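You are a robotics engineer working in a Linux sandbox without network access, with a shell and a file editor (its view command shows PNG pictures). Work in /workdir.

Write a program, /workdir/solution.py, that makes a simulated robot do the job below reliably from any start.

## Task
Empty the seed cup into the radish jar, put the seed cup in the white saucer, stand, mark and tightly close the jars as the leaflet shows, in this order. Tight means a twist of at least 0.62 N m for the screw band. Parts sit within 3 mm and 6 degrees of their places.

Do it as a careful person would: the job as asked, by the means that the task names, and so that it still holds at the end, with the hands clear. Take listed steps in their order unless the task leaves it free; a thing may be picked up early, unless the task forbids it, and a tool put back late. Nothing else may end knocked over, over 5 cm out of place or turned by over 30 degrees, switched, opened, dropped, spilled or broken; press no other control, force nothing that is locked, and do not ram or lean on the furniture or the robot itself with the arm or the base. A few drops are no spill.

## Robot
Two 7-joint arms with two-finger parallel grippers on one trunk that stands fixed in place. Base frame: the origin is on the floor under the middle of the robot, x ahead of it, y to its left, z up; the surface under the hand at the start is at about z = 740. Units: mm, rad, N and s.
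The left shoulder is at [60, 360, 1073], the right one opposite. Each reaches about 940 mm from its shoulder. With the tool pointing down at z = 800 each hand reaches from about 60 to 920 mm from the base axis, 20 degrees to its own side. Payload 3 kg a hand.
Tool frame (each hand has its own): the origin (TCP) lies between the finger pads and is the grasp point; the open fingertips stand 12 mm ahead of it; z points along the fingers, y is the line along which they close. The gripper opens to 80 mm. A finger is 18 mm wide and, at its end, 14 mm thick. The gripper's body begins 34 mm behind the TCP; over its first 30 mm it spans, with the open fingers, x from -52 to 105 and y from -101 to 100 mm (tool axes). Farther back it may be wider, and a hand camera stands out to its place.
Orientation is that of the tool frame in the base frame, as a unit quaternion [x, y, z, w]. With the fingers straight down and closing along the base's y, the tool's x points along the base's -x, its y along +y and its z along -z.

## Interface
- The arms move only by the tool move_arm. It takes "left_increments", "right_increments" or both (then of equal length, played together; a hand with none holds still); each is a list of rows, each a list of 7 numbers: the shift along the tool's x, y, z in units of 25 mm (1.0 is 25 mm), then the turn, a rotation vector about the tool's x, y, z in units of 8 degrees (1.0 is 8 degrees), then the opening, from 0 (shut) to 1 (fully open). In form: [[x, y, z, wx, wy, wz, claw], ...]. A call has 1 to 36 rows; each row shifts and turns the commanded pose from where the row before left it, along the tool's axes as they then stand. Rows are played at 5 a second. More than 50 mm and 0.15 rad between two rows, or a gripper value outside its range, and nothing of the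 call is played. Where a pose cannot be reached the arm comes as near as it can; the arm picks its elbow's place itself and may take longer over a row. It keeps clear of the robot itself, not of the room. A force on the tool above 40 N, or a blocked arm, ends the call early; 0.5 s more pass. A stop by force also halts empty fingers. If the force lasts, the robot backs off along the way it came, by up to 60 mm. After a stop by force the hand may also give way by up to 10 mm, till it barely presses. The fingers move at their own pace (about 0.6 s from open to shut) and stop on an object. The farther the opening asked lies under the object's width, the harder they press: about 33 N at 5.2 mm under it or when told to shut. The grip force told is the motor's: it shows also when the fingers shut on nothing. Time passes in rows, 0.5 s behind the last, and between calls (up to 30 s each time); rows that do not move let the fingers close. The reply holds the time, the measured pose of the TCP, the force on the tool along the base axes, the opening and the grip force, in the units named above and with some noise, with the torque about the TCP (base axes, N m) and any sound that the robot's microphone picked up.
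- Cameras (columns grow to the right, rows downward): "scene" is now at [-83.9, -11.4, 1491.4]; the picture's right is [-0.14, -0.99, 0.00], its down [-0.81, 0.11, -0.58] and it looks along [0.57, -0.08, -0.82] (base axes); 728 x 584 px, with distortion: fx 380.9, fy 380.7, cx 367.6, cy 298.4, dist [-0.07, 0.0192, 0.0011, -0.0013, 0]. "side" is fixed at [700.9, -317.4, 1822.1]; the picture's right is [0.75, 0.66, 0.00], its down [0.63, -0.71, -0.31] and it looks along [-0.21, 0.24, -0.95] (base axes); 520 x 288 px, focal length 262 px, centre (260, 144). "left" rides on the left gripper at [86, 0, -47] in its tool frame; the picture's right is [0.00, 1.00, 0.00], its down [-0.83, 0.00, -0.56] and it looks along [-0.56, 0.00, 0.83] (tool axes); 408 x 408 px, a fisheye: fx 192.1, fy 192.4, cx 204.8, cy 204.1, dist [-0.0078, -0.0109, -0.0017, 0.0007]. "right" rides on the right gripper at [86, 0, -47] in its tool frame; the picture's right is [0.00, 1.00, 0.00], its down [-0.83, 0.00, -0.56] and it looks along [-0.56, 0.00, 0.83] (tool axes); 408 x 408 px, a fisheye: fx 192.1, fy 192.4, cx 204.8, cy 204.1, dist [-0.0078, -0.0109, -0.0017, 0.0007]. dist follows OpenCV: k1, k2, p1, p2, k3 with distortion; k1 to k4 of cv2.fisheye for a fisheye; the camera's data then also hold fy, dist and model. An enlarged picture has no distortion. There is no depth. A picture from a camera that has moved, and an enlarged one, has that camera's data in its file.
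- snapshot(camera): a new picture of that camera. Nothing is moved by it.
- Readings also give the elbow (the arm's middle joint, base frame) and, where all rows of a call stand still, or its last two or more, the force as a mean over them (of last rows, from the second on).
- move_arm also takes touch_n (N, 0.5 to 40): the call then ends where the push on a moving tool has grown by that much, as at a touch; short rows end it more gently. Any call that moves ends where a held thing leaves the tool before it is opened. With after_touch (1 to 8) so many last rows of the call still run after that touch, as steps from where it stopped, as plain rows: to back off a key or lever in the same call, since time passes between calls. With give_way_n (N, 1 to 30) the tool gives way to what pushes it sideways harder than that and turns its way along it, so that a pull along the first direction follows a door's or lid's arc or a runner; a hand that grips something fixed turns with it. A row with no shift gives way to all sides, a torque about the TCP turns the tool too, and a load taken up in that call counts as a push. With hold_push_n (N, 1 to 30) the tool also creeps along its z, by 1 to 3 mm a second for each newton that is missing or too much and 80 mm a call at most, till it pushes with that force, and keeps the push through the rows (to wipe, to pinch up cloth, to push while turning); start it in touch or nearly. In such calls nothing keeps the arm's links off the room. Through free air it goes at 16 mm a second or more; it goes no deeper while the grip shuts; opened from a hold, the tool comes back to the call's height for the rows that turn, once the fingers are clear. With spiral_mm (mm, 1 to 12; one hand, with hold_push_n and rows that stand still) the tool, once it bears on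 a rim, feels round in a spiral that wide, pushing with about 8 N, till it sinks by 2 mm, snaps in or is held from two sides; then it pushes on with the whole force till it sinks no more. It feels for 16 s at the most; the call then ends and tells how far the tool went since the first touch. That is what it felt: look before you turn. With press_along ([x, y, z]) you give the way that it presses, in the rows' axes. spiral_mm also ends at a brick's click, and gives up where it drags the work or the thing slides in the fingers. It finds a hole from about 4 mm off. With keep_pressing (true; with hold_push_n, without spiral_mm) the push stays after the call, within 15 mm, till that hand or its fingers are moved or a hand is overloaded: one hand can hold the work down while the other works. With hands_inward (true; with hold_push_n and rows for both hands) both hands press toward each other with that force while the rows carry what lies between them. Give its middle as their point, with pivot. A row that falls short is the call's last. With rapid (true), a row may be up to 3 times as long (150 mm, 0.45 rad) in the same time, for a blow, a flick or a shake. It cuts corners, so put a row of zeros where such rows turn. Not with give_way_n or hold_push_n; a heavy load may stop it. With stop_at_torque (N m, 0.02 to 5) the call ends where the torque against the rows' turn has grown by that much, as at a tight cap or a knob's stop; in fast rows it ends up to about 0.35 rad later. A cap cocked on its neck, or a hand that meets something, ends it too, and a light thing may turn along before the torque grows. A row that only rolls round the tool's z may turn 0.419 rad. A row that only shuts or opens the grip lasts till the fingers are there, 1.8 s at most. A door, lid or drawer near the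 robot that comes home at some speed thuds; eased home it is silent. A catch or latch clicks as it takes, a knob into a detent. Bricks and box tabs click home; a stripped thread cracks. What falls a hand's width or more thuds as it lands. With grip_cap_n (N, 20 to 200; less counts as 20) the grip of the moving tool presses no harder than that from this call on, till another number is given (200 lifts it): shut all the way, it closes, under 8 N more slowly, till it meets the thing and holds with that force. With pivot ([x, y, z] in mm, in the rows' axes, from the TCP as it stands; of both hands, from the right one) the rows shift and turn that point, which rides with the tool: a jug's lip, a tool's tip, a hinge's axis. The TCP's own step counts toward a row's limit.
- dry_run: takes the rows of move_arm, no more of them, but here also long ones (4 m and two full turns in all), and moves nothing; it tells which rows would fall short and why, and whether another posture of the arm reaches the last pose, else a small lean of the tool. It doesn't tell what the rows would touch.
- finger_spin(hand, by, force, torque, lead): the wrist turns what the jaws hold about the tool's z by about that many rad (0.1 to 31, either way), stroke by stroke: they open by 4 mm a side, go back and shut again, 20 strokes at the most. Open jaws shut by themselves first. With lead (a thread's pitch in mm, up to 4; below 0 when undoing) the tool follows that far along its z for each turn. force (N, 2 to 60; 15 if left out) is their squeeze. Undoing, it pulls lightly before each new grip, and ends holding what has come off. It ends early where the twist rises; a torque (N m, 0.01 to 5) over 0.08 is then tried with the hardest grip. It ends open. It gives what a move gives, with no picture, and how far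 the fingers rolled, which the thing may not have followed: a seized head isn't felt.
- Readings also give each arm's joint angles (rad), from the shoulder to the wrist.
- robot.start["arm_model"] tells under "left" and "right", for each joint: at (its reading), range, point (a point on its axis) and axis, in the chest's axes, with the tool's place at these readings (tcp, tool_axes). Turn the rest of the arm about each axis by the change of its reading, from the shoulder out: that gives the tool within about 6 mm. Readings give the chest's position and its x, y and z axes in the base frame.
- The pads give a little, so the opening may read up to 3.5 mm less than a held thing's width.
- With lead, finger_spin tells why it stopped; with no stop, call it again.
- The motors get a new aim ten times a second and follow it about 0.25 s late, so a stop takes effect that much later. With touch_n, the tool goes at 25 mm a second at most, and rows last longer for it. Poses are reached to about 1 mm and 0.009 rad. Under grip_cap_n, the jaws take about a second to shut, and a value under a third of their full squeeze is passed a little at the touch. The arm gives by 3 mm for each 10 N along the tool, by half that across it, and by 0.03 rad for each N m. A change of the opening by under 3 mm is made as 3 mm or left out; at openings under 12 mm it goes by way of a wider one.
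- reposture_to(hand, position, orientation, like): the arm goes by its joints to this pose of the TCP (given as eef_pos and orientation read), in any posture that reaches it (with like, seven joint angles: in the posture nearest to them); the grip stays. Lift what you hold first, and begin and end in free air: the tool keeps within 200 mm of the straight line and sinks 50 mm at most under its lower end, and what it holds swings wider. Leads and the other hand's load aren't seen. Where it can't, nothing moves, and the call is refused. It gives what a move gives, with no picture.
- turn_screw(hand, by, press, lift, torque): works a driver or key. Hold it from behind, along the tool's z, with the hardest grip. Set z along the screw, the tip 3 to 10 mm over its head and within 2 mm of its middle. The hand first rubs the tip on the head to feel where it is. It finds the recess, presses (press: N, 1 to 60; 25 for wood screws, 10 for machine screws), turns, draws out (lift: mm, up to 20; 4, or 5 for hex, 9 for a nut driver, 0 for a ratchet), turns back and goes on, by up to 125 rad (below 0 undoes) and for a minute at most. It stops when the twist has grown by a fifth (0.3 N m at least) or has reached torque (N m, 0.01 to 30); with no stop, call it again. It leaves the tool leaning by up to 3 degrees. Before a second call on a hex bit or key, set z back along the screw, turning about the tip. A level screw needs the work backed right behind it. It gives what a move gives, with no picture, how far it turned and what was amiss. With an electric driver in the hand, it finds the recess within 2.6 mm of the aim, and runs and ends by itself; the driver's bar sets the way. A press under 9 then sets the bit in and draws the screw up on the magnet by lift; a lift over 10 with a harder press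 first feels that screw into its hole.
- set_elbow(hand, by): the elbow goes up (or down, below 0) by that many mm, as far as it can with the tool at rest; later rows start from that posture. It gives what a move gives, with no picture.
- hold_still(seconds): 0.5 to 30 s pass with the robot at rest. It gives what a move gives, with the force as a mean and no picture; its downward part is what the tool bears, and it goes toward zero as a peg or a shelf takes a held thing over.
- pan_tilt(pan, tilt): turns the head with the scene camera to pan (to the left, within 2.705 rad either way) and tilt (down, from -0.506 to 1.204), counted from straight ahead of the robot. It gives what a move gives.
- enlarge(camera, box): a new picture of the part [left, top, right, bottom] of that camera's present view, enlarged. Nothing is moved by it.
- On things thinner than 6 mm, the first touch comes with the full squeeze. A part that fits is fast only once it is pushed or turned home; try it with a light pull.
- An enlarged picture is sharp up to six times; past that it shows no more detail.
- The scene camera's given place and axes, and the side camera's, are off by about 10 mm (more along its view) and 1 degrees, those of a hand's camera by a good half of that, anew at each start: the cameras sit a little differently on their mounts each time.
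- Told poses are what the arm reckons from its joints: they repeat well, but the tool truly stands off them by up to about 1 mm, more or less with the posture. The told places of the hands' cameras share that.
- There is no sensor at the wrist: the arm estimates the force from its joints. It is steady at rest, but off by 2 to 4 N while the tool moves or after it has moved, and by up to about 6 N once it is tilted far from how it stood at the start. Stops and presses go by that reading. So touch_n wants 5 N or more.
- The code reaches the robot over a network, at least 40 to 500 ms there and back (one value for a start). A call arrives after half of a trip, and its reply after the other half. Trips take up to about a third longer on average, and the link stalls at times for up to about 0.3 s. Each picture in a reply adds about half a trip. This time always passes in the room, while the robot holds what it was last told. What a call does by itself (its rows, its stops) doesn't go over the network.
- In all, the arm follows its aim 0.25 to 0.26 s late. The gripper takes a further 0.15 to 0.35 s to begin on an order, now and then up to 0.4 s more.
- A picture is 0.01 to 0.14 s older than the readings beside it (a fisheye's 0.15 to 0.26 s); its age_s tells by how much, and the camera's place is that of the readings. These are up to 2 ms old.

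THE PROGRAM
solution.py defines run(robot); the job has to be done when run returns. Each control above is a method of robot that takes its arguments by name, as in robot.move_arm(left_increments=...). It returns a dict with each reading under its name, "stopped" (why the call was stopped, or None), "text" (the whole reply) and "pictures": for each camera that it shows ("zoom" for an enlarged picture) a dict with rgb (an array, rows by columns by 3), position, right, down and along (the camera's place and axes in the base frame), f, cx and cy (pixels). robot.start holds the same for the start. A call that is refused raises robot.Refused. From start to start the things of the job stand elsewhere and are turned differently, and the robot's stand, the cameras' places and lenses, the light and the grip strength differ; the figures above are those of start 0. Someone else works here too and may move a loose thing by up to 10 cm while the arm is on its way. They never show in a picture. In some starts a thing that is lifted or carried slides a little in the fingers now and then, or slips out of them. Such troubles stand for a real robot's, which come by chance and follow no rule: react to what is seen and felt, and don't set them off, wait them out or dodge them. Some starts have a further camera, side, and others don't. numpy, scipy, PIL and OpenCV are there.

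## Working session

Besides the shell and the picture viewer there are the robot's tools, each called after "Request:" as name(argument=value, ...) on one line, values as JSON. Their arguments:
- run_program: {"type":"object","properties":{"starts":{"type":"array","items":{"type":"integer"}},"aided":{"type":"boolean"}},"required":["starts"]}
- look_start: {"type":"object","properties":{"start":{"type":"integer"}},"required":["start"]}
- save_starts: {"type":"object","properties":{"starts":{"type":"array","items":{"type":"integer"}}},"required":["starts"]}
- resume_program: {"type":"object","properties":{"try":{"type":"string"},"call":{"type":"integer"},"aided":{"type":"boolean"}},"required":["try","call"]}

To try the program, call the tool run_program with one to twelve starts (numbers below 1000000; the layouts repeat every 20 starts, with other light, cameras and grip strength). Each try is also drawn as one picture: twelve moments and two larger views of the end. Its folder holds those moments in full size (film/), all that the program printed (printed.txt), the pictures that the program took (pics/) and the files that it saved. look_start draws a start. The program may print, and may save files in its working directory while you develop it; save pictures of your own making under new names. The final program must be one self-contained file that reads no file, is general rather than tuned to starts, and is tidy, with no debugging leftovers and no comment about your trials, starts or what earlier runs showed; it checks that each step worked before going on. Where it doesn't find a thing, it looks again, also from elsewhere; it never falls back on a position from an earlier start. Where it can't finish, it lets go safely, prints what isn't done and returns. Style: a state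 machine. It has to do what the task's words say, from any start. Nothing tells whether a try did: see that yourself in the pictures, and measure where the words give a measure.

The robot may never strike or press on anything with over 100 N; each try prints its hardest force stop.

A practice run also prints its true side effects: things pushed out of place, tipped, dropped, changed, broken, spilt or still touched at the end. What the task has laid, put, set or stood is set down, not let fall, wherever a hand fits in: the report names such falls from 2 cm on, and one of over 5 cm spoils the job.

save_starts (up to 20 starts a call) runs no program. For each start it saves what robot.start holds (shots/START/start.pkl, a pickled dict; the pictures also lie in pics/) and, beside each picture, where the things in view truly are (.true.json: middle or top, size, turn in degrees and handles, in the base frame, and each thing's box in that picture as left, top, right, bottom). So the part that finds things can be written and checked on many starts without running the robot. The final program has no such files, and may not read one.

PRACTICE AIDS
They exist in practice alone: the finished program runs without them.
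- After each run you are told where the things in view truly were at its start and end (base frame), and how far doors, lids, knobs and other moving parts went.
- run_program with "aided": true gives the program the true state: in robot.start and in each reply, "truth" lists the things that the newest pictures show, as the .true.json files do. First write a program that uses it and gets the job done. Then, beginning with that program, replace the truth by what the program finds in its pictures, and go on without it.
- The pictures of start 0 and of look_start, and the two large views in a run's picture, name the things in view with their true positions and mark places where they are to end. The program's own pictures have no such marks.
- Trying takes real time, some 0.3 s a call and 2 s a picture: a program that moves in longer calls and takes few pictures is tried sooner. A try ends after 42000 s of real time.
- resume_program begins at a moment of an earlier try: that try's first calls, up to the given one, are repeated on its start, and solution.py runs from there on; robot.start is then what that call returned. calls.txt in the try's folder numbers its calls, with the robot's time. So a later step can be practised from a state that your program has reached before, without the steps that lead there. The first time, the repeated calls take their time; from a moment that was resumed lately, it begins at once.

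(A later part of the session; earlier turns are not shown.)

View /workdir/pics/m.png

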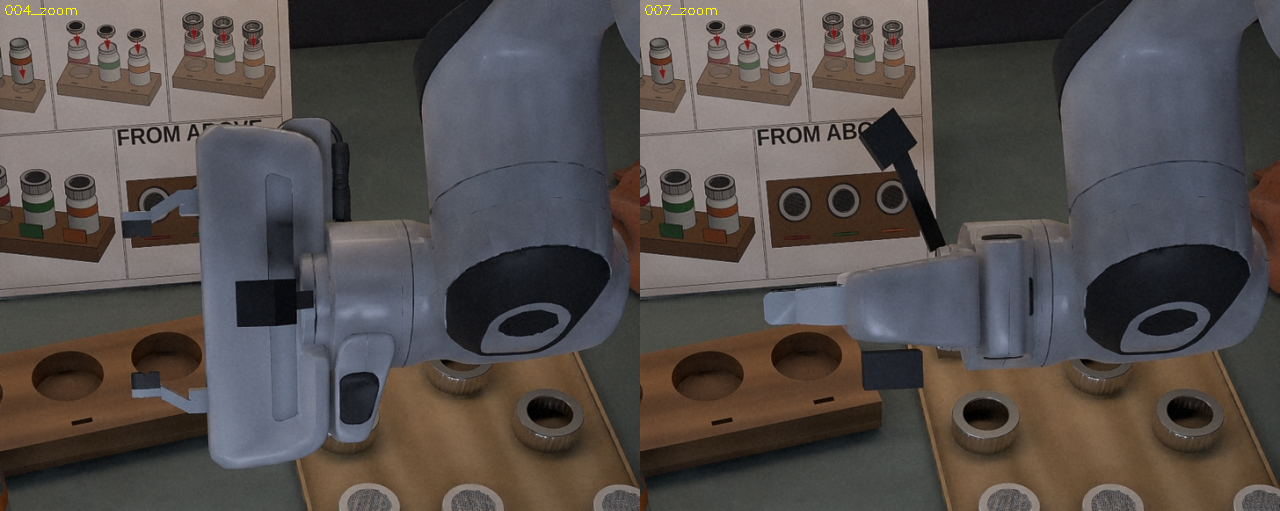

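```bash
cd /workdir && wc -l src/*.py dev/*.py && cat src/10_head.py src/20_arm.py src/30_things.py
```

```text
   71 src/10_head.py
  146 src/20_arm.py
   93 src/30_things.py
  212 src/40_see.py
   73 src/50_plan.py
  140 src/60_scene.py
  468 src/70_job.py
   72 dev/base0.py
   56 dev/base1.py
   23 dev/e1.py
   13 dev/e2.py
   73 dev/fake.py
   24 dev/kin.py
   28 dev/layouts.py
   18 dev/mklay.py
   13 dev/pic.py
   15 dev/t1.py
   29 dev/t2.py
   16 dev/t3.py
   20 dev/t4.py
   13 dev/t5.py
 1616 total
"""Sprouting jars: pour the seed, then stand, mark and tightly close the three jars.

Lengths are in mm and angles in degrees, in the base frame. A pose of a hand is
(x, y, z, yaw, lean): at yaw 0 and lean 0 the fingers point down and the hand's camera
is on the robot's side; a positive lean swings the fingers away from the camera's side.
"""
import copy
from functools import partial

import cv2
import numpy as np
from scipy.ndimage import map_coordinates
from scipy.optimize import least_squares, minimize
from scipy.spatial.transform import Rotation

TABLE = 740.0


class Trouble(Exception):
    """A step did not work."""


def heading(angle):
    """Level unit vectors (x, y) at these angles."""
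    angle = np.radians(angle)
    return np.stack([np.cos(angle), np.sin(angle)], -1)


def bearing(vector):
    return np.degrees(np.arctan2(vector[1], vector[0]))


def wrap(angle, period=360.0):
    return (angle + period / 2) % period - period / 2


def tool_axes(yaw, lean):
    """Rotation matrices of the tool frame."""
    yaw, lean = np.broadcast_arrays(np.radians(yaw), np.radians(lean))
    cy, sy, cl, sl = np.cos(yaw), np.sin(yaw), np.cos(lean), np.sin(lean)
    rows = [[-cy * cl, -sy, cy * sl], [-sy * cl, cy, sy * sl], [-sl, 0 * cy, -cl]]
    return np.stack([np.stack(row, -1) for row in rows], -2)


def pose(xy, z, yaw, lean=0.0):
    """Poses from their parts, which may be arrays."""
    xy = np.asarray(xy, float)
    return np.stack(np.broadcast_arrays(xy[..., 0], xy[..., 1], z, yaw, lean), -1).astype(float)


def lifted(xy, z):
    return pose(xy, z, 0)[..., :3]


def at_height(poses, z):
    poses = np.array(poses, float)
    poses[..., 2] = z
    return poses


def subdivide(ways, step, turn):
    """Evenly spaced poses along ways (way, corner, 5), without the first corner."""
    parts = []
    for k in range(ways.shape[1] - 1):
        leg = ways[:, k + 1] - ways[:, k]
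        count = max(np.linalg.norm(leg[:, :3], axis=1).max() / step,
                    np.linalg.norm(leg[:, 3:], axis=1).max() / turn, 1.0)
        share = np.linspace(0, 1, int(np.ceil(count)) + 1)[1:]
        parts.append(ways[:, k, None] + share[:, None] * leg[:, None])
    return np.concatenate(parts, 1)


# ---------------------------------------------------------------- arms and hands

class Arm:
    """Kinematics of one arm, to foresee how it will follow a way."""

    def __init__(self, start, name):
        model = start["arm_model"][name]
        chest = np.array(start["chest axes"], float).T
        origin = np.array(start["chest position"], float)
        self.rest = np.array(model["at"], float)
        self.limits = np.array(model["range"], float)
        self.points = np.array(model["point"]) @ chest.T + origin
        self.axes = np.array(model["axis"]) @ chest.T
        self.axes /= np.linalg.norm(self.axes, axis=1)[:, None]
        self.tcp = chest @ model["tcp"] + origin
        self.tool = chest @ np.array(model["tool_axes"]).T
        self.skews = [np.cross(np.eye(3), axis) for axis in self.axes]

    def forward(self, joints):
        """TCP, tool axes, joint points and joint axes for rows of joint angles."""
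        turn, shift = np.tile(np.eye(3), (len(joints), 1, 1)), np.zeros((len(joints), 3))
        points, axes = [], []
        for point, axis, skew, angle in zip(self.points, self.axes, self.skews, (joints - self.rest).T):
            points.append(turn @ point + shift)
            axes.append(turn @ axis)
            angle = angle[:, None, None]
            turn = turn @ (np.eye(3) + np.sin(angle) * skew + (1 - np.cos(angle)) * (skew @ skew))
            shift = points[-1] - turn @ point
        return turn @ self.tcp + shift, turn @ self.tool, np.stack(points, 1), np.stack(axes, 1)

    def follow(self, joints, poses):
        """Follows poses (way, step, 5) by the least joint motion.

        Gives the joint angles, the wrist's and the elbow's places and the miss at each step.
        """
        joints = np.tile(joints, (len(poses), 1)).astype(float)
        track, links, misses = [], [], []
        for goal in poses.transpose(1, 0, 2):
            wanted = tool_axes(goal[:, 3], goal[:, 4])
            for _ in range(3):
                tcp, tool, points, axes = self.forward(joints)
                twist = np.cross(tool, wanted, axis=1).sum(2) / 2
                error = np.hstack([(goal[:, :3] - tcp) / 1000, twist])
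                jac = np.concatenate([np.cross(axes, (tcp[:, None] - points) / 1000), axes], 2)
                gram = jac.transpose(0, 2, 1) @ jac + 1e-4 * np.eye(6)
                joints = joints + np.clip(jac @ np.linalg.solve(gram, error[..., None]), -0.3, 0.3)[..., 0]
            track.append(joints)
            links.append(points[:, [5, 3]])
            misses.append(1000 * np.linalg.norm(error[:, :3], axis=1))
        return np.stack(track, 1), np.stack(links, 1), np.stack(misses, 1)

    def stretch(self, poses):
        """Least distance from the shoulder to the wrist at these poses (719 at full stretch)."""
        along = tool_axes(poses[..., 3], poses[..., 4])[..., 2]
        reach = poses[..., :3] - 207 * along - self.points[1]
        axial = (reach * along).sum(-1)
        return np.hypot(axial, np.sqrt((reach ** 2).sum(-1) - axial ** 2) - 88)


class Hand:
    """Moves one hand along ways of poses and keeps its readings."""

    def __init__(self, robot, name):
        self.robot, self.name = robot, name
        self.side = 1 if name == "left" else -1
        self.arm = Arm(robot.start, name)
        self.opening = 80.0
        self.held, self.hang = None, 0.0
        self.mount = np.zeros(6)
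        self.home = pose((500, 400 * self.side), 1120, -60 * self.side)
        self.yaws = -60 * self.side + np.arange(-210.0, 211, 15)
        self.read(robot.start)
        self.aim_at, self.aim_axes = self.at, self.axes
        self.goal = pose(self.at[:2], self.at[2], bearing(self.axes[:, 1]) - 90)

    def read(self, reply):
        self.at = np.array(reply[self.name + "_eef_pos"], float)
        self.axes = Rotation.from_quat(reply[self.name + "_orientation"]).as_matrix()
        self.joints = np.array(reply[self.name + "_joint angles"], float)
        self.force = np.array(reply[self.name + "_contact_force"], float)
        self.moment = np.array(reply[self.name + "_moment"], float)
        self.gap = float(reply[self.name + "_finger_gap"])
        self.reply = reply

    def sync(self):
        """Takes the measured pose for the one that the next rows start from."""
        self.aim_at, self.aim_axes = self.at, self.axes
        yaw = self.goal[3] + wrap(bearing(self.axes[:, 1]) - 90 - self.goal[3])
        self.goal = pose(self.at[:2], self.at[2], yaw, np.degrees(np.arctan2(-self.axes[2, 0], -self.axes[2, 2])))

    def play(self, rows, **options):
        rows = [[float(v) for v in row] + [float(np.clip(self.opening / 80, 0, 1))] for row in rows]
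        self.read(self.robot.move_arm(**{self.name + "_increments": rows}, **options))
        return self.reply["stopped"]

    def move(self, *corners, step=40.0, turn=8.0, **options):
        """Goes through the corners; tells why it stopped early, if it did."""
        poses = subdivide(np.array([[self.goal, *corners]], float), step, turn)[0]
        for part in np.array_split(poses, int(np.ceil(len(poses) / 36))):
            rows = []
            for place, axes in zip(part[:, :3], tool_axes(part[:, 3], part[:, 4])):
                twist = Rotation.from_matrix(self.aim_axes.T @ axes).as_rotvec(degrees=True)
                rows.append([*(self.aim_axes.T @ (place - self.aim_at) / 25), *(twist / 8)])
                self.aim_at, self.aim_axes = place, axes
            self.goal = part[-1]
            stopped = self.play(rows, **options)
            if stopped or "out of reach" in self.reply["text"]:
                self.sync()
                return stopped or "out of reach"
        return None

    def go(self, *corners, **options):
        """Goes through the corners, where nothing should be in the way."""
        stopped = self.move(*corners, **options)
        if stopped:
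            raise Trouble(f"the {self.name} hand was {stopped}")

    def roll(self, angle, rate=20.0, **options):
        """Turns about the fingers' axis, clockwise as seen from behind them."""
        count = int(np.ceil(abs(angle) / rate))
        self.aim_axes = self.aim_axes @ Rotation.from_euler("z", angle, degrees=True).as_matrix()
        self.goal = self.goal - [0, 0, 0, angle, 0]
        stopped = self.play([[0, 0, 0, 0, 0, angle / count / 8]] * count, **options)
        if stopped or "hold_push_n" in options:
            self.sync()
        return stopped

    def rest(self, rows=3):
        self.play([[0] * 6] * rows)

    def jaws(self, opening, **options):
        self.opening = opening
        self.play([[0] * 6], **options)

    def trim(self, goal):
        """Goes to a pose in free air and corrects it by its measured error."""
        self.go(goal, step=20)
        for gain in (0.8, 0.5):
            wanted = tool_axes(goal[3], goal[4])
            shift = goal[:3] - self.at
            twist = Rotation.from_matrix(self.axes.T @ wanted).as_rotvec(degrees=True)
            if np.linalg.norm(shift) < 0.4 and np.linalg.norm(twist) < 0.3:
                break
            self.play([[*(gain * wanted.T @ shift / 25), *(gain * twist / 8)]])


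# ---------------------------------------------------------------- the things of the job

SEEDS = ("radish", "mung", "lentil")  # from left to right, seen from the stand's slots
BOARD_FLOOR, BOARD_RIM = TABLE + 6, TABLE + 10
STAND_TOP, WELL_FLOOR, RACK_TOP = TABLE + 34, TABLE + 12, TABLE + 28
HEIGHT = {"jar": 105, "cup": 34, "saucer": 15, "screen": 13, "band": 20, "marker": 48, "stand": 34}
RADIUS = {"jar": 29, "cup": 20, "saucer": 46.5, "screen": 24.5, "band": 28}
WELL_RADIUS, WELL_PITCH = 30.25, 86
BOARD_HALF = np.array([155.0, 135.0])


class Thing:
    """Something on the table. Its own x axis (at the angle turn) points away from its front."""

    def __init__(self, kind, xy, turn=0.0, foot=TABLE, seed=None):
        self.kind, self.seed, self.turn, self.foot = kind, seed, turn, foot
        self.xy = np.array(xy, float)
        self.seen, self.measured, self.built_in = None, False, False

    def __str__(self):
        return f"{self.seed} {self.kind}" if self.seed else self.kind

    @property
    def top(self):
        return self.foot + HEIGHT[self.kind]

    def spot(self, back, left):
        """The place of a point given in the thing's own axes."""
        return self.xy + back * heading(self.turn) + left * heading(self.turn + 90)

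    def own(self, xy):
        """A place in the thing's own axes."""
        return heading(np.array([self.turn, self.turn + 90])) @ (xy - self.xy)

    def well(self, seed):
        return self.spot(14, WELL_PITCH * (1 - SEEDS.index(seed)))

    def slot(self, seed):
        return self.spot(-42, WELL_PITCH * (1 - SEEDS.index(seed)))

    def blocks(self):
        """Upright blocks (x, y, turn, half depth, half width, rounding, top) that enclose it."""
        def block(back, left, depth, width, top):
            return (*self.spot(back, left), self.turn, depth, width, 0, top)

        if self.kind in RADIUS:
            return [(*self.xy, 0, 0, 0, RADIUS[self.kind], self.top)]
        if self.kind == "marker":
            return [block(0, 0, 2, 22, self.top)]
        if self.kind == "stand":
            return [block(0, 0, 56, 132, STAND_TOP)]
        if self.kind == "leaflet":
            return [block(95, 0, 95 - 16 * k, 212, TABLE + 53 * (k + 1)) for k in range(5)]
        depth, width = BOARD_HALF
        rims = [block(s * (depth - 2), 0, 2, width, BOARD_RIM) for s in (1, -1)]
        rims += [block(0, s * (width - 2), depth, 2, BOARD_RIM) for s in (1, -1)]
        rack = [block(100, 0, 11, 110, RACK_TOP)] if self.kind == "band board" else []
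        return [block(0, 0, depth, width, BOARD_FLOOR)] + rims + rack


def ring(radius, start=0, end=360):
    """Points and normals along an arc."""
    normals = heading(np.linspace(start, end, int(radius * (end - start) / 60) + 4, endpoint=False))
    return radius * normals, normals


def line(start, end):
    """Points and normals along a line."""
    start, end = np.array(start, float), np.array(end, float)
    points = np.linspace(start, end, int(np.linalg.norm(end - start)) + 2)
    return points, np.tile(heading(bearing(end - start) - 90), (len(points), 1))


def box(depth, width):
    """Points and normals round a rectangle with these half sides."""
    corners = [(depth, -width), (depth, width), (-depth, width), (-depth, -width)]
    return joined(line(corners[k - 1], corners[k]) for k in range(4))


def joined(outlines):
    return tuple(np.vstack(part) for part in zip(*outlines))


def placed(outline, xy=(0, 0), turn=0.0):
    axes = heading(np.array([turn, turn + 90]))
    return outline[0] @ axes + xy, outline[1] @ axes


def in_a_row(outline, back):
    """An outline repeated at the stand's three stations."""
    return joined(placed(outline, (back, WELL_PITCH * k)) for k in (1, 0, -1))
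```

```bash
cd /workdir && cat src/40_see.py src/50_plan.py
```

```text
# ---------------------------------------------------------------- pictures

def soft(value, edge, width):
    """0 below the edge and 1 above it, with a ramp of this width."""
    return np.clip((value - edge) / width + 0.5, 0, 1)


class View:
    """A picture without distortion and its camera."""

    def __init__(self, picture):
        self.at = np.array(picture["position"], float)
        self.axes = np.array([picture[k] for k in ("right", "down", "along")], float)
        self.f, self.centre = float(picture["f"]), np.array([picture["cx"], picture["cy"]], float)
        self.logs = cv2.GaussianBlur(np.log(picture["rgb"].astype(np.float32) + 6), (0, 0), 0.6)

    def corrected(self, mount):
        """The same view from a camera that is shifted (mm) and turned (degrees) on its mount."""
        view = copy.copy(self)
        view.at = self.at + mount[:3] @ self.axes
        view.axes = Rotation.from_rotvec(mount[3:], degrees=True).as_matrix() @ self.axes
        return view

    def project(self, points):
        seen = (points - self.at) @ self.axes.T
        return self.centre + self.f * seen[..., :2] / np.maximum(seen[..., 2:], 1e-3)

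    def meet(self, pixels, z):
        """Where the rays through these pixels meet a level plane."""
        rays = (pixels - self.centre) / self.f @ self.axes[:2] + self.axes[2]
        return self.at[:2] + rays[..., :2] * (z - self.at[2]) / rays[..., 2:]

    def sample(self, points):
        """Logarithms of the colours at a 2-d array of points; NaN outside the picture."""
        return cv2.remap(self.logs, self.project(points).astype(np.float32), None, cv2.INTER_LINEAR,
                         borderMode=cv2.BORDER_CONSTANT, borderValue=(np.nan,) * 3)


def tones(logs):
    """Redness, yellowness and brightness."""
    return np.stack([logs[..., 0] - logs[..., 1], logs[..., 1] - logs[..., 2], logs.mean(-1)], -1)


def paint(tone, name):
    """How well tones, taken against the table's, match a colour: 0 to 1."""
    red, yellow, bright = np.moveaxis(tone, -1, 0)
    if name == "radish":
        return soft(red - yellow, 0.7, 0.4)
    if name == "mung":
        return soft(-red, 0.22, 0.2) * soft(yellow, 0.22, 0.2)
    if name == "lentil":
        return soft(red, 0.4, 0.15) * soft(red + yellow, 0.98, 0.25) * soft(yellow - red, -0.22, 0.2)
    if name == "wood":
        return soft(red, 0.15, 0.1) * soft(yellow, 0.14, 0.1) * soft(-red, -0.7, 0.2)
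    if name == "white":
        return soft(bright, 0.15, 0.3) * soft(-yellow, -0.15, 0.1) * soft(red, 0.03, 0.06) * soft(-red, -0.3, 0.1)
    if name == "dark":
        return soft(-bright, 0.5, 0.6) * soft(-red, -0.8, 0.2)
    return soft(-abs(red), -0.1, 0.08) * soft(-abs(yellow), -0.15, 0.1)


class Chart:
    """Views laid flat on level planes, where outlines and colours are looked for."""

    def __init__(self, views, low, high, cell):
        self.views, self.cell = views, cell
        self.xy = np.stack(np.meshgrid(*(np.arange(a, b, cell) for a, b in zip(low, high)), indexing="ij"), -1)
        self.table = np.zeros(3, np.float32)
        self.layers, self.edge_layers, self.paints = {}, {}, {}

    def layer(self, z):
        if z not in self.layers:
            points = lifted(self.xy, z)
            logs = np.full(points.shape, np.nan, np.float32)
            for view in self.views:
                logs = np.where(np.isnan(logs), view.sample(points), logs)
            self.layers[z] = logs
        return self.layers[z]

    def edges(self, z):
        """Edge directions as doubled angles, of strength 0 to 1."""
        if z not in self.edge_layers:
            gx, gy = (np.nan_to_num(cv2.Sobel(self.layer(z), cv2.CV_32F, k, 1 - k, scale=1 / 8)) for k in (0, 1))
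            power = (gx ** 2 + gy ** 2).sum(-1) + 0.04 ** 2
            self.edge_layers[z] = [cv2.GaussianBlur(part.sum(-1) / power, (0, 0), 0.8)
                                   for part in (gx ** 2 - gy ** 2, 2 * gx * gy)]
        return self.edge_layers[z]

    def gather(self, values, points, weights=1.0):
        """For each place, the mean of the values at the points round it."""
        half = int(np.abs(points).max() / self.cell) + 2
        kernel = np.zeros((2 * half + 1,) * 2, np.float32)
        np.add.at(kernel, tuple(np.round(points / self.cell).astype(int).T + half), weights / len(points))
        return cv2.filter2D(values, -1, kernel, borderType=cv2.BORDER_CONSTANT)

    def outline(self, z, outline):
        points, (nx, ny) = outline[0], outline[1].T
        along, across = self.edges(z)
        return self.gather(along, points, nx ** 2 - ny ** 2) + self.gather(across, points, 2 * nx * ny)

    def colour(self, z, name, outline):
        if (z, name) not in self.paints:
            values = np.nan_to_num(paint(tones(self.layer(z)) - self.table, name)).astype(np.float32)
            if name in SEEDS:  # fill in the lettering
                values = cv2.morphologyEx(values, cv2.MORPH_CLOSE, np.ones((5, 5), np.uint8))
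            self.paints[z, name] = values
        return self.gather(self.paints[z, name], outline[0])

    def near(self, xy, radius):
        return np.linalg.norm(self.xy - xy, axis=-1) < radius

    def peak(self, scores):
        """The best score and its place."""
        best = np.unravel_index(np.argmax(scores), scores.shape)
        return float(scores[best]), self.xy[best].copy()

    def best_turn(self, scoring, turns):
        """The best score, place and turn."""
        return max(((*self.peak(scoring(turn)), turn) for turn in turns), key=lambda found: found[0])


class Survey(Chart):
    """Finds the things roughly, in pictures taken from the robot's side."""

    def __init__(self, views):
        super().__init__(views, (330, -620), (1040, 620), 2.0)
        tone = tones(self.layer(TABLE))[(self.xy[..., 0] > 430) & (self.xy[..., 0] < 850)]
        tone = tone[~np.isnan(tone[:, 0])]
        low, high = np.percentile(tone[:, 0], [10, 35])
        self.table = np.median(tone[(tone[:, 0] >= low) & (tone[:, 0] <= high)], axis=0)

    def board(self, side):
        def scoring(turn):
            rim, inside, outside = (placed(box(*(BOARD_HALF + d)), turn=turn) for d in (-1, -10, 10))
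            scores = (self.outline(BOARD_RIM, rim) + self.colour(BOARD_RIM, "wood", inside)
                      - self.colour(BOARD_RIM, "wood", outside))
            return np.where(self.xy[..., 1] * side > 120, scores, 0)

        turn = self.best_turn(scoring, np.arange(-28.0, 29, 4))[2]
        return self.best_turn(scoring, turn + np.arange(-3.0, 3.1, 1))

    def leaflet(self):
        def scoring(turn):
            foot, inside, outside = (placed(line((d, -205), (d, 205)), turn=turn) for d in (0, 12, -12))
            beside = placed(joined(line((20, s * 235), (90, s * 245)) for s in (1, -1)), turn=turn)
            return (self.outline(TABLE, foot) / 2 + self.colour(TABLE, "white", inside)
                    - self.colour(TABLE, "white", outside) - self.colour(TABLE, "white", beside) / 2)

        return self.best_turn(scoring, np.arange(-24.0, 25, 3))

    def stand(self):
        def scoring(turn):
            wells, sides, slots = (placed(part, turn=turn) for part in (
                in_a_row(ring(WELL_RADIUS), 14), box(56, 132), in_a_row(line((0, -6), (0, 6)), -42)))
            return (self.outline(STAND_TOP, wells) + self.outline(STAND_TOP, sides) / 2
                    + self.colour(STAND_TOP, "dark", slots) / 2)

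        turn = self.best_turn(scoring, np.arange(-180.0, 180, 4))[2]
        return self.best_turn(scoring, turn + np.add.outer([0, 180], np.arange(-3.0, 3.1, 1)).ravel())

    def scores(self, kind, foot, seed=None):
        """How much each place looks like a thing of this kind with its foot at this height."""
        top = foot + HEIGHT[kind]
        if kind == "saucer":
            return self.outline(top, ring(46.5)) + self.colour(top, "white", joined(map(ring, (15, 30, 40))))
        if kind == "screen":
            return (self.outline(top, ring(24.5)) + self.outline(top, ring(17.9)) / 2
                    + self.colour(top, "white", ring(21)) - self.colour(top, "white", ring(32))
                    - 2 * self.colour(top, "dark", ring(13)))
        if kind == "band":
            return (self.outline(top, ring(28)) + self.outline(top, ring(19))
                    + self.colour(top, "dark", ring(13, -60, 60)) / 2 - self.colour(top, "white", ring(12)))
        if kind == "cup":
            return (self.outline(top, ring(20)) / 2 + self.colour(top, "radish", ring(18))
                    + self.colour(top - 20, "radish", ring(19, 130, 230)) / 2 - self.colour(top, "radish", ring(30, -80, 80)))
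        if kind == "marker":
            face, beside = line((0, -19), (0, 19)), joined(line((0, s * 27), (0, s * 36)) for s in (1, -1))
            return (sum(self.colour(top - d, seed, face) for d in (3, 21)) + self.colour(top - 12, seed, face) / 2
                    - self.colour(top - 12, seed, beside) - self.colour(top + 8, seed, face))
        front = ring(29, 110, 250)
        label = sum(self.colour(foot + z, seed, front) for z in (55, 62, 69)) / 3
        return 2 * label - sum(self.colour(foot + z, seed, front) for z in (44, 79)) / 2 + self.outline(top, ring(23)) / 2


class Closeup(Chart):
    """Measures one outline exactly, in a picture taken from straight above it."""

    def __init__(self, view, xy, span, cell=0.4):
        super().__init__([view], xy - span, xy + span, cell)
        self.middle = xy

    def fit(self, z, outline, turn, within):
        """Score, place, turn and scale of the outline, which lies near the middle."""
        def scoring(scale):
            scores = self.outline(z, placed((scale * outline[0], outline[1]), turn=turn or 0.0))
            return np.where(self.near(self.middle, within), scores, -1)

        _, xy, scale = self.best_turn(scoring, np.arange(0.94, 1.07, 0.02))
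        fields = [cv2.GaussianBlur(field, (0, 0), 0.8) for field in self.edges(z)]

        def misfit(guess):
            points, normals = placed((guess[2] * outline[0], outline[1]), guess[:2], 0.0 if turn is None else guess[3])
            cells = ((points - self.xy[0, 0]) / self.cell).T
            along, across = (map_coordinates(field, cells, order=1) for field in fields)
            return -np.mean(along * (normals[:, 0] ** 2 - normals[:, 1] ** 2) + across * 2 * normals.prod(1))

        first = np.array([*xy, scale, turn or 0.0])
        simplex = np.vstack([first, first + np.diag([0.4, 0.4, 0.01, 1.5])])
        best = minimize(misfit, first, method="Nelder-Mead", options={"initial_simplex": simplex, "xatol": 0.01})
        return -best.fun, best.x[:2], turn and best.x[3], best.x[2]


# ---------------------------------------------------------------- ways that touch nothing

CARRY = 905.0  # height of the TCP at which the fingers clear everything but the leaflet
SURROUNDINGS = [(700, y, 0, 400, 200, 0, TABLE + 60) for y in (-780, 780)] + [(700, 0, 0, 900, 900, 0, TABLE)]


def lattice(xs, ys, zs):
    return np.stack(np.meshgrid(xs, ys, zs), -1).reshape(-1, 3)


def hand_shape(opening):
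    """Points on the hand, in the tool frame."""
    across = np.linspace(-102, 102, 15)
    parts = [lattice([0], across, [-34]), lattice([-52, -40], [-25, 0, 25], [-44, -63, -82]),
             lattice([68, 87, 106], [-14, 0, 14], [-32, -50, -68]), lattice([45, 70], [0], [-90])]
    parts += [lattice([-x, x], across, [z]) for x, z in ((19, -34), (23, -58), (28, -84), (32, -110))]
    parts += [lifted(r * heading(np.arange(0, 360, 24)), z) for r, z in ((45, -110), (88, -130), (88, -165))]
    for side in (1, -1):
        parts.append(lattice([-9, 0, 9], side * (opening / 2 + np.array([0, 7, 14])), [12, 0]))
        parts.append(lattice([-11, 11], side * (opening / 2 + np.array([10, 27])), [-16, -28]))
    return np.vstack(parts)


def room(points, blocks):
    """Distance of points from the blocks. Heights are known better and count threefold."""
    least = np.full(points.shape[:-1], np.inf, np.float32)
    x, y, z = np.moveaxis(points.astype(np.float32), -1, 0)
    for bx, by, turn, depth, width, rounding, top in blocks:
        near = 3 * (z - top) < 60
        (c, s), dx, dy = heading(turn), x[near] - bx, y[near] - by
        aside = np.hypot(np.maximum(abs(c * dx + s * dy) - depth, 0), np.maximum(abs(c * dy - s * dx) - width, 0))
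        least[near] = np.minimum(least[near], np.maximum(aside - rounding, 3 * (z[near] - top)))
    return np.minimum(least, 60)


def hand_room(poses, shape, blocks):
    points = np.einsum("...ij,pj->...pi", tool_axes(poses[..., 3], poses[..., 4]), shape)
    return room(points + poses[..., None, :3], blocks).min(-1)


def routes(start, *goals, height=CARRY):
    """Ways from a pose up, across and down to the first goals, and on through the others."""
    goals = np.broadcast_arrays(*(np.atleast_2d(goal) for goal in goals))
    starts = np.broadcast_to(start, goals[0].shape)
    over = [at_height(end, np.maximum(end[:, 2], height)) for end in (starts, goals[0])]
    return np.stack([starts, *over, *goals], 1)


def rank_ways(arm, joints, ways, costs, shape, blocks, margin=5.0):
    """The ways that the arm can follow without touching anything, with their last joints, best first."""
    costs = costs + np.abs(np.diff(ways[..., 3:], axis=1)).sum((1, 2)) / 150
    stretch = arm.stretch(ways).max(1)
    clear = hand_room(ways[:, 3:], shape, blocks).min(1)
    costs = costs + np.maximum(stretch - 670, 0) / 15 + np.maximum(24 - clear, 0) / 5
    order = [k for k in np.argsort(costs) if stretch[k] < 708 and clear[k] > margin]
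    for first in range(0, len(order), 16):
        batch = np.array(order[first:first + 16])
        poses = subdivide(ways[batch], 25, 8)
        track, links, miss = arm.follow(joints, poses)
        spare = np.minimum(track - arm.limits[:, 0], arm.limits[:, 1] - track).min((1, 2))
        jump = np.abs(np.diff(track, axis=1)).max((1, 2))
        forearm = links[:, :, :1] + np.linspace(0, 0.6, 4)[:, None] * np.diff(links, axis=2)
        forearm = forearm[..., None, :] + 60 * np.vstack([np.eye(3), -np.eye(3)])
        away = np.linalg.norm(poses[..., :3] - ways[batch, :1, :3], axis=2) > 60
        clear = np.where(away, hand_room(poses, shape, blocks), 60).min(1)
        good = (spare > 0.1) & (jump < 0.6) & (miss.max(1) < 3) & (clear > margin)
        good &= room(forearm, blocks).min((1, 2, 3)) > 10
        total = costs[batch] + 5 * np.maximum(0.4 - spare, 0) + 6 * np.maximum(jump - 0.2, 0)
        for k in np.argsort(total):
            if good[k]:
                yield ways[batch[k]], track[k, -1]
```

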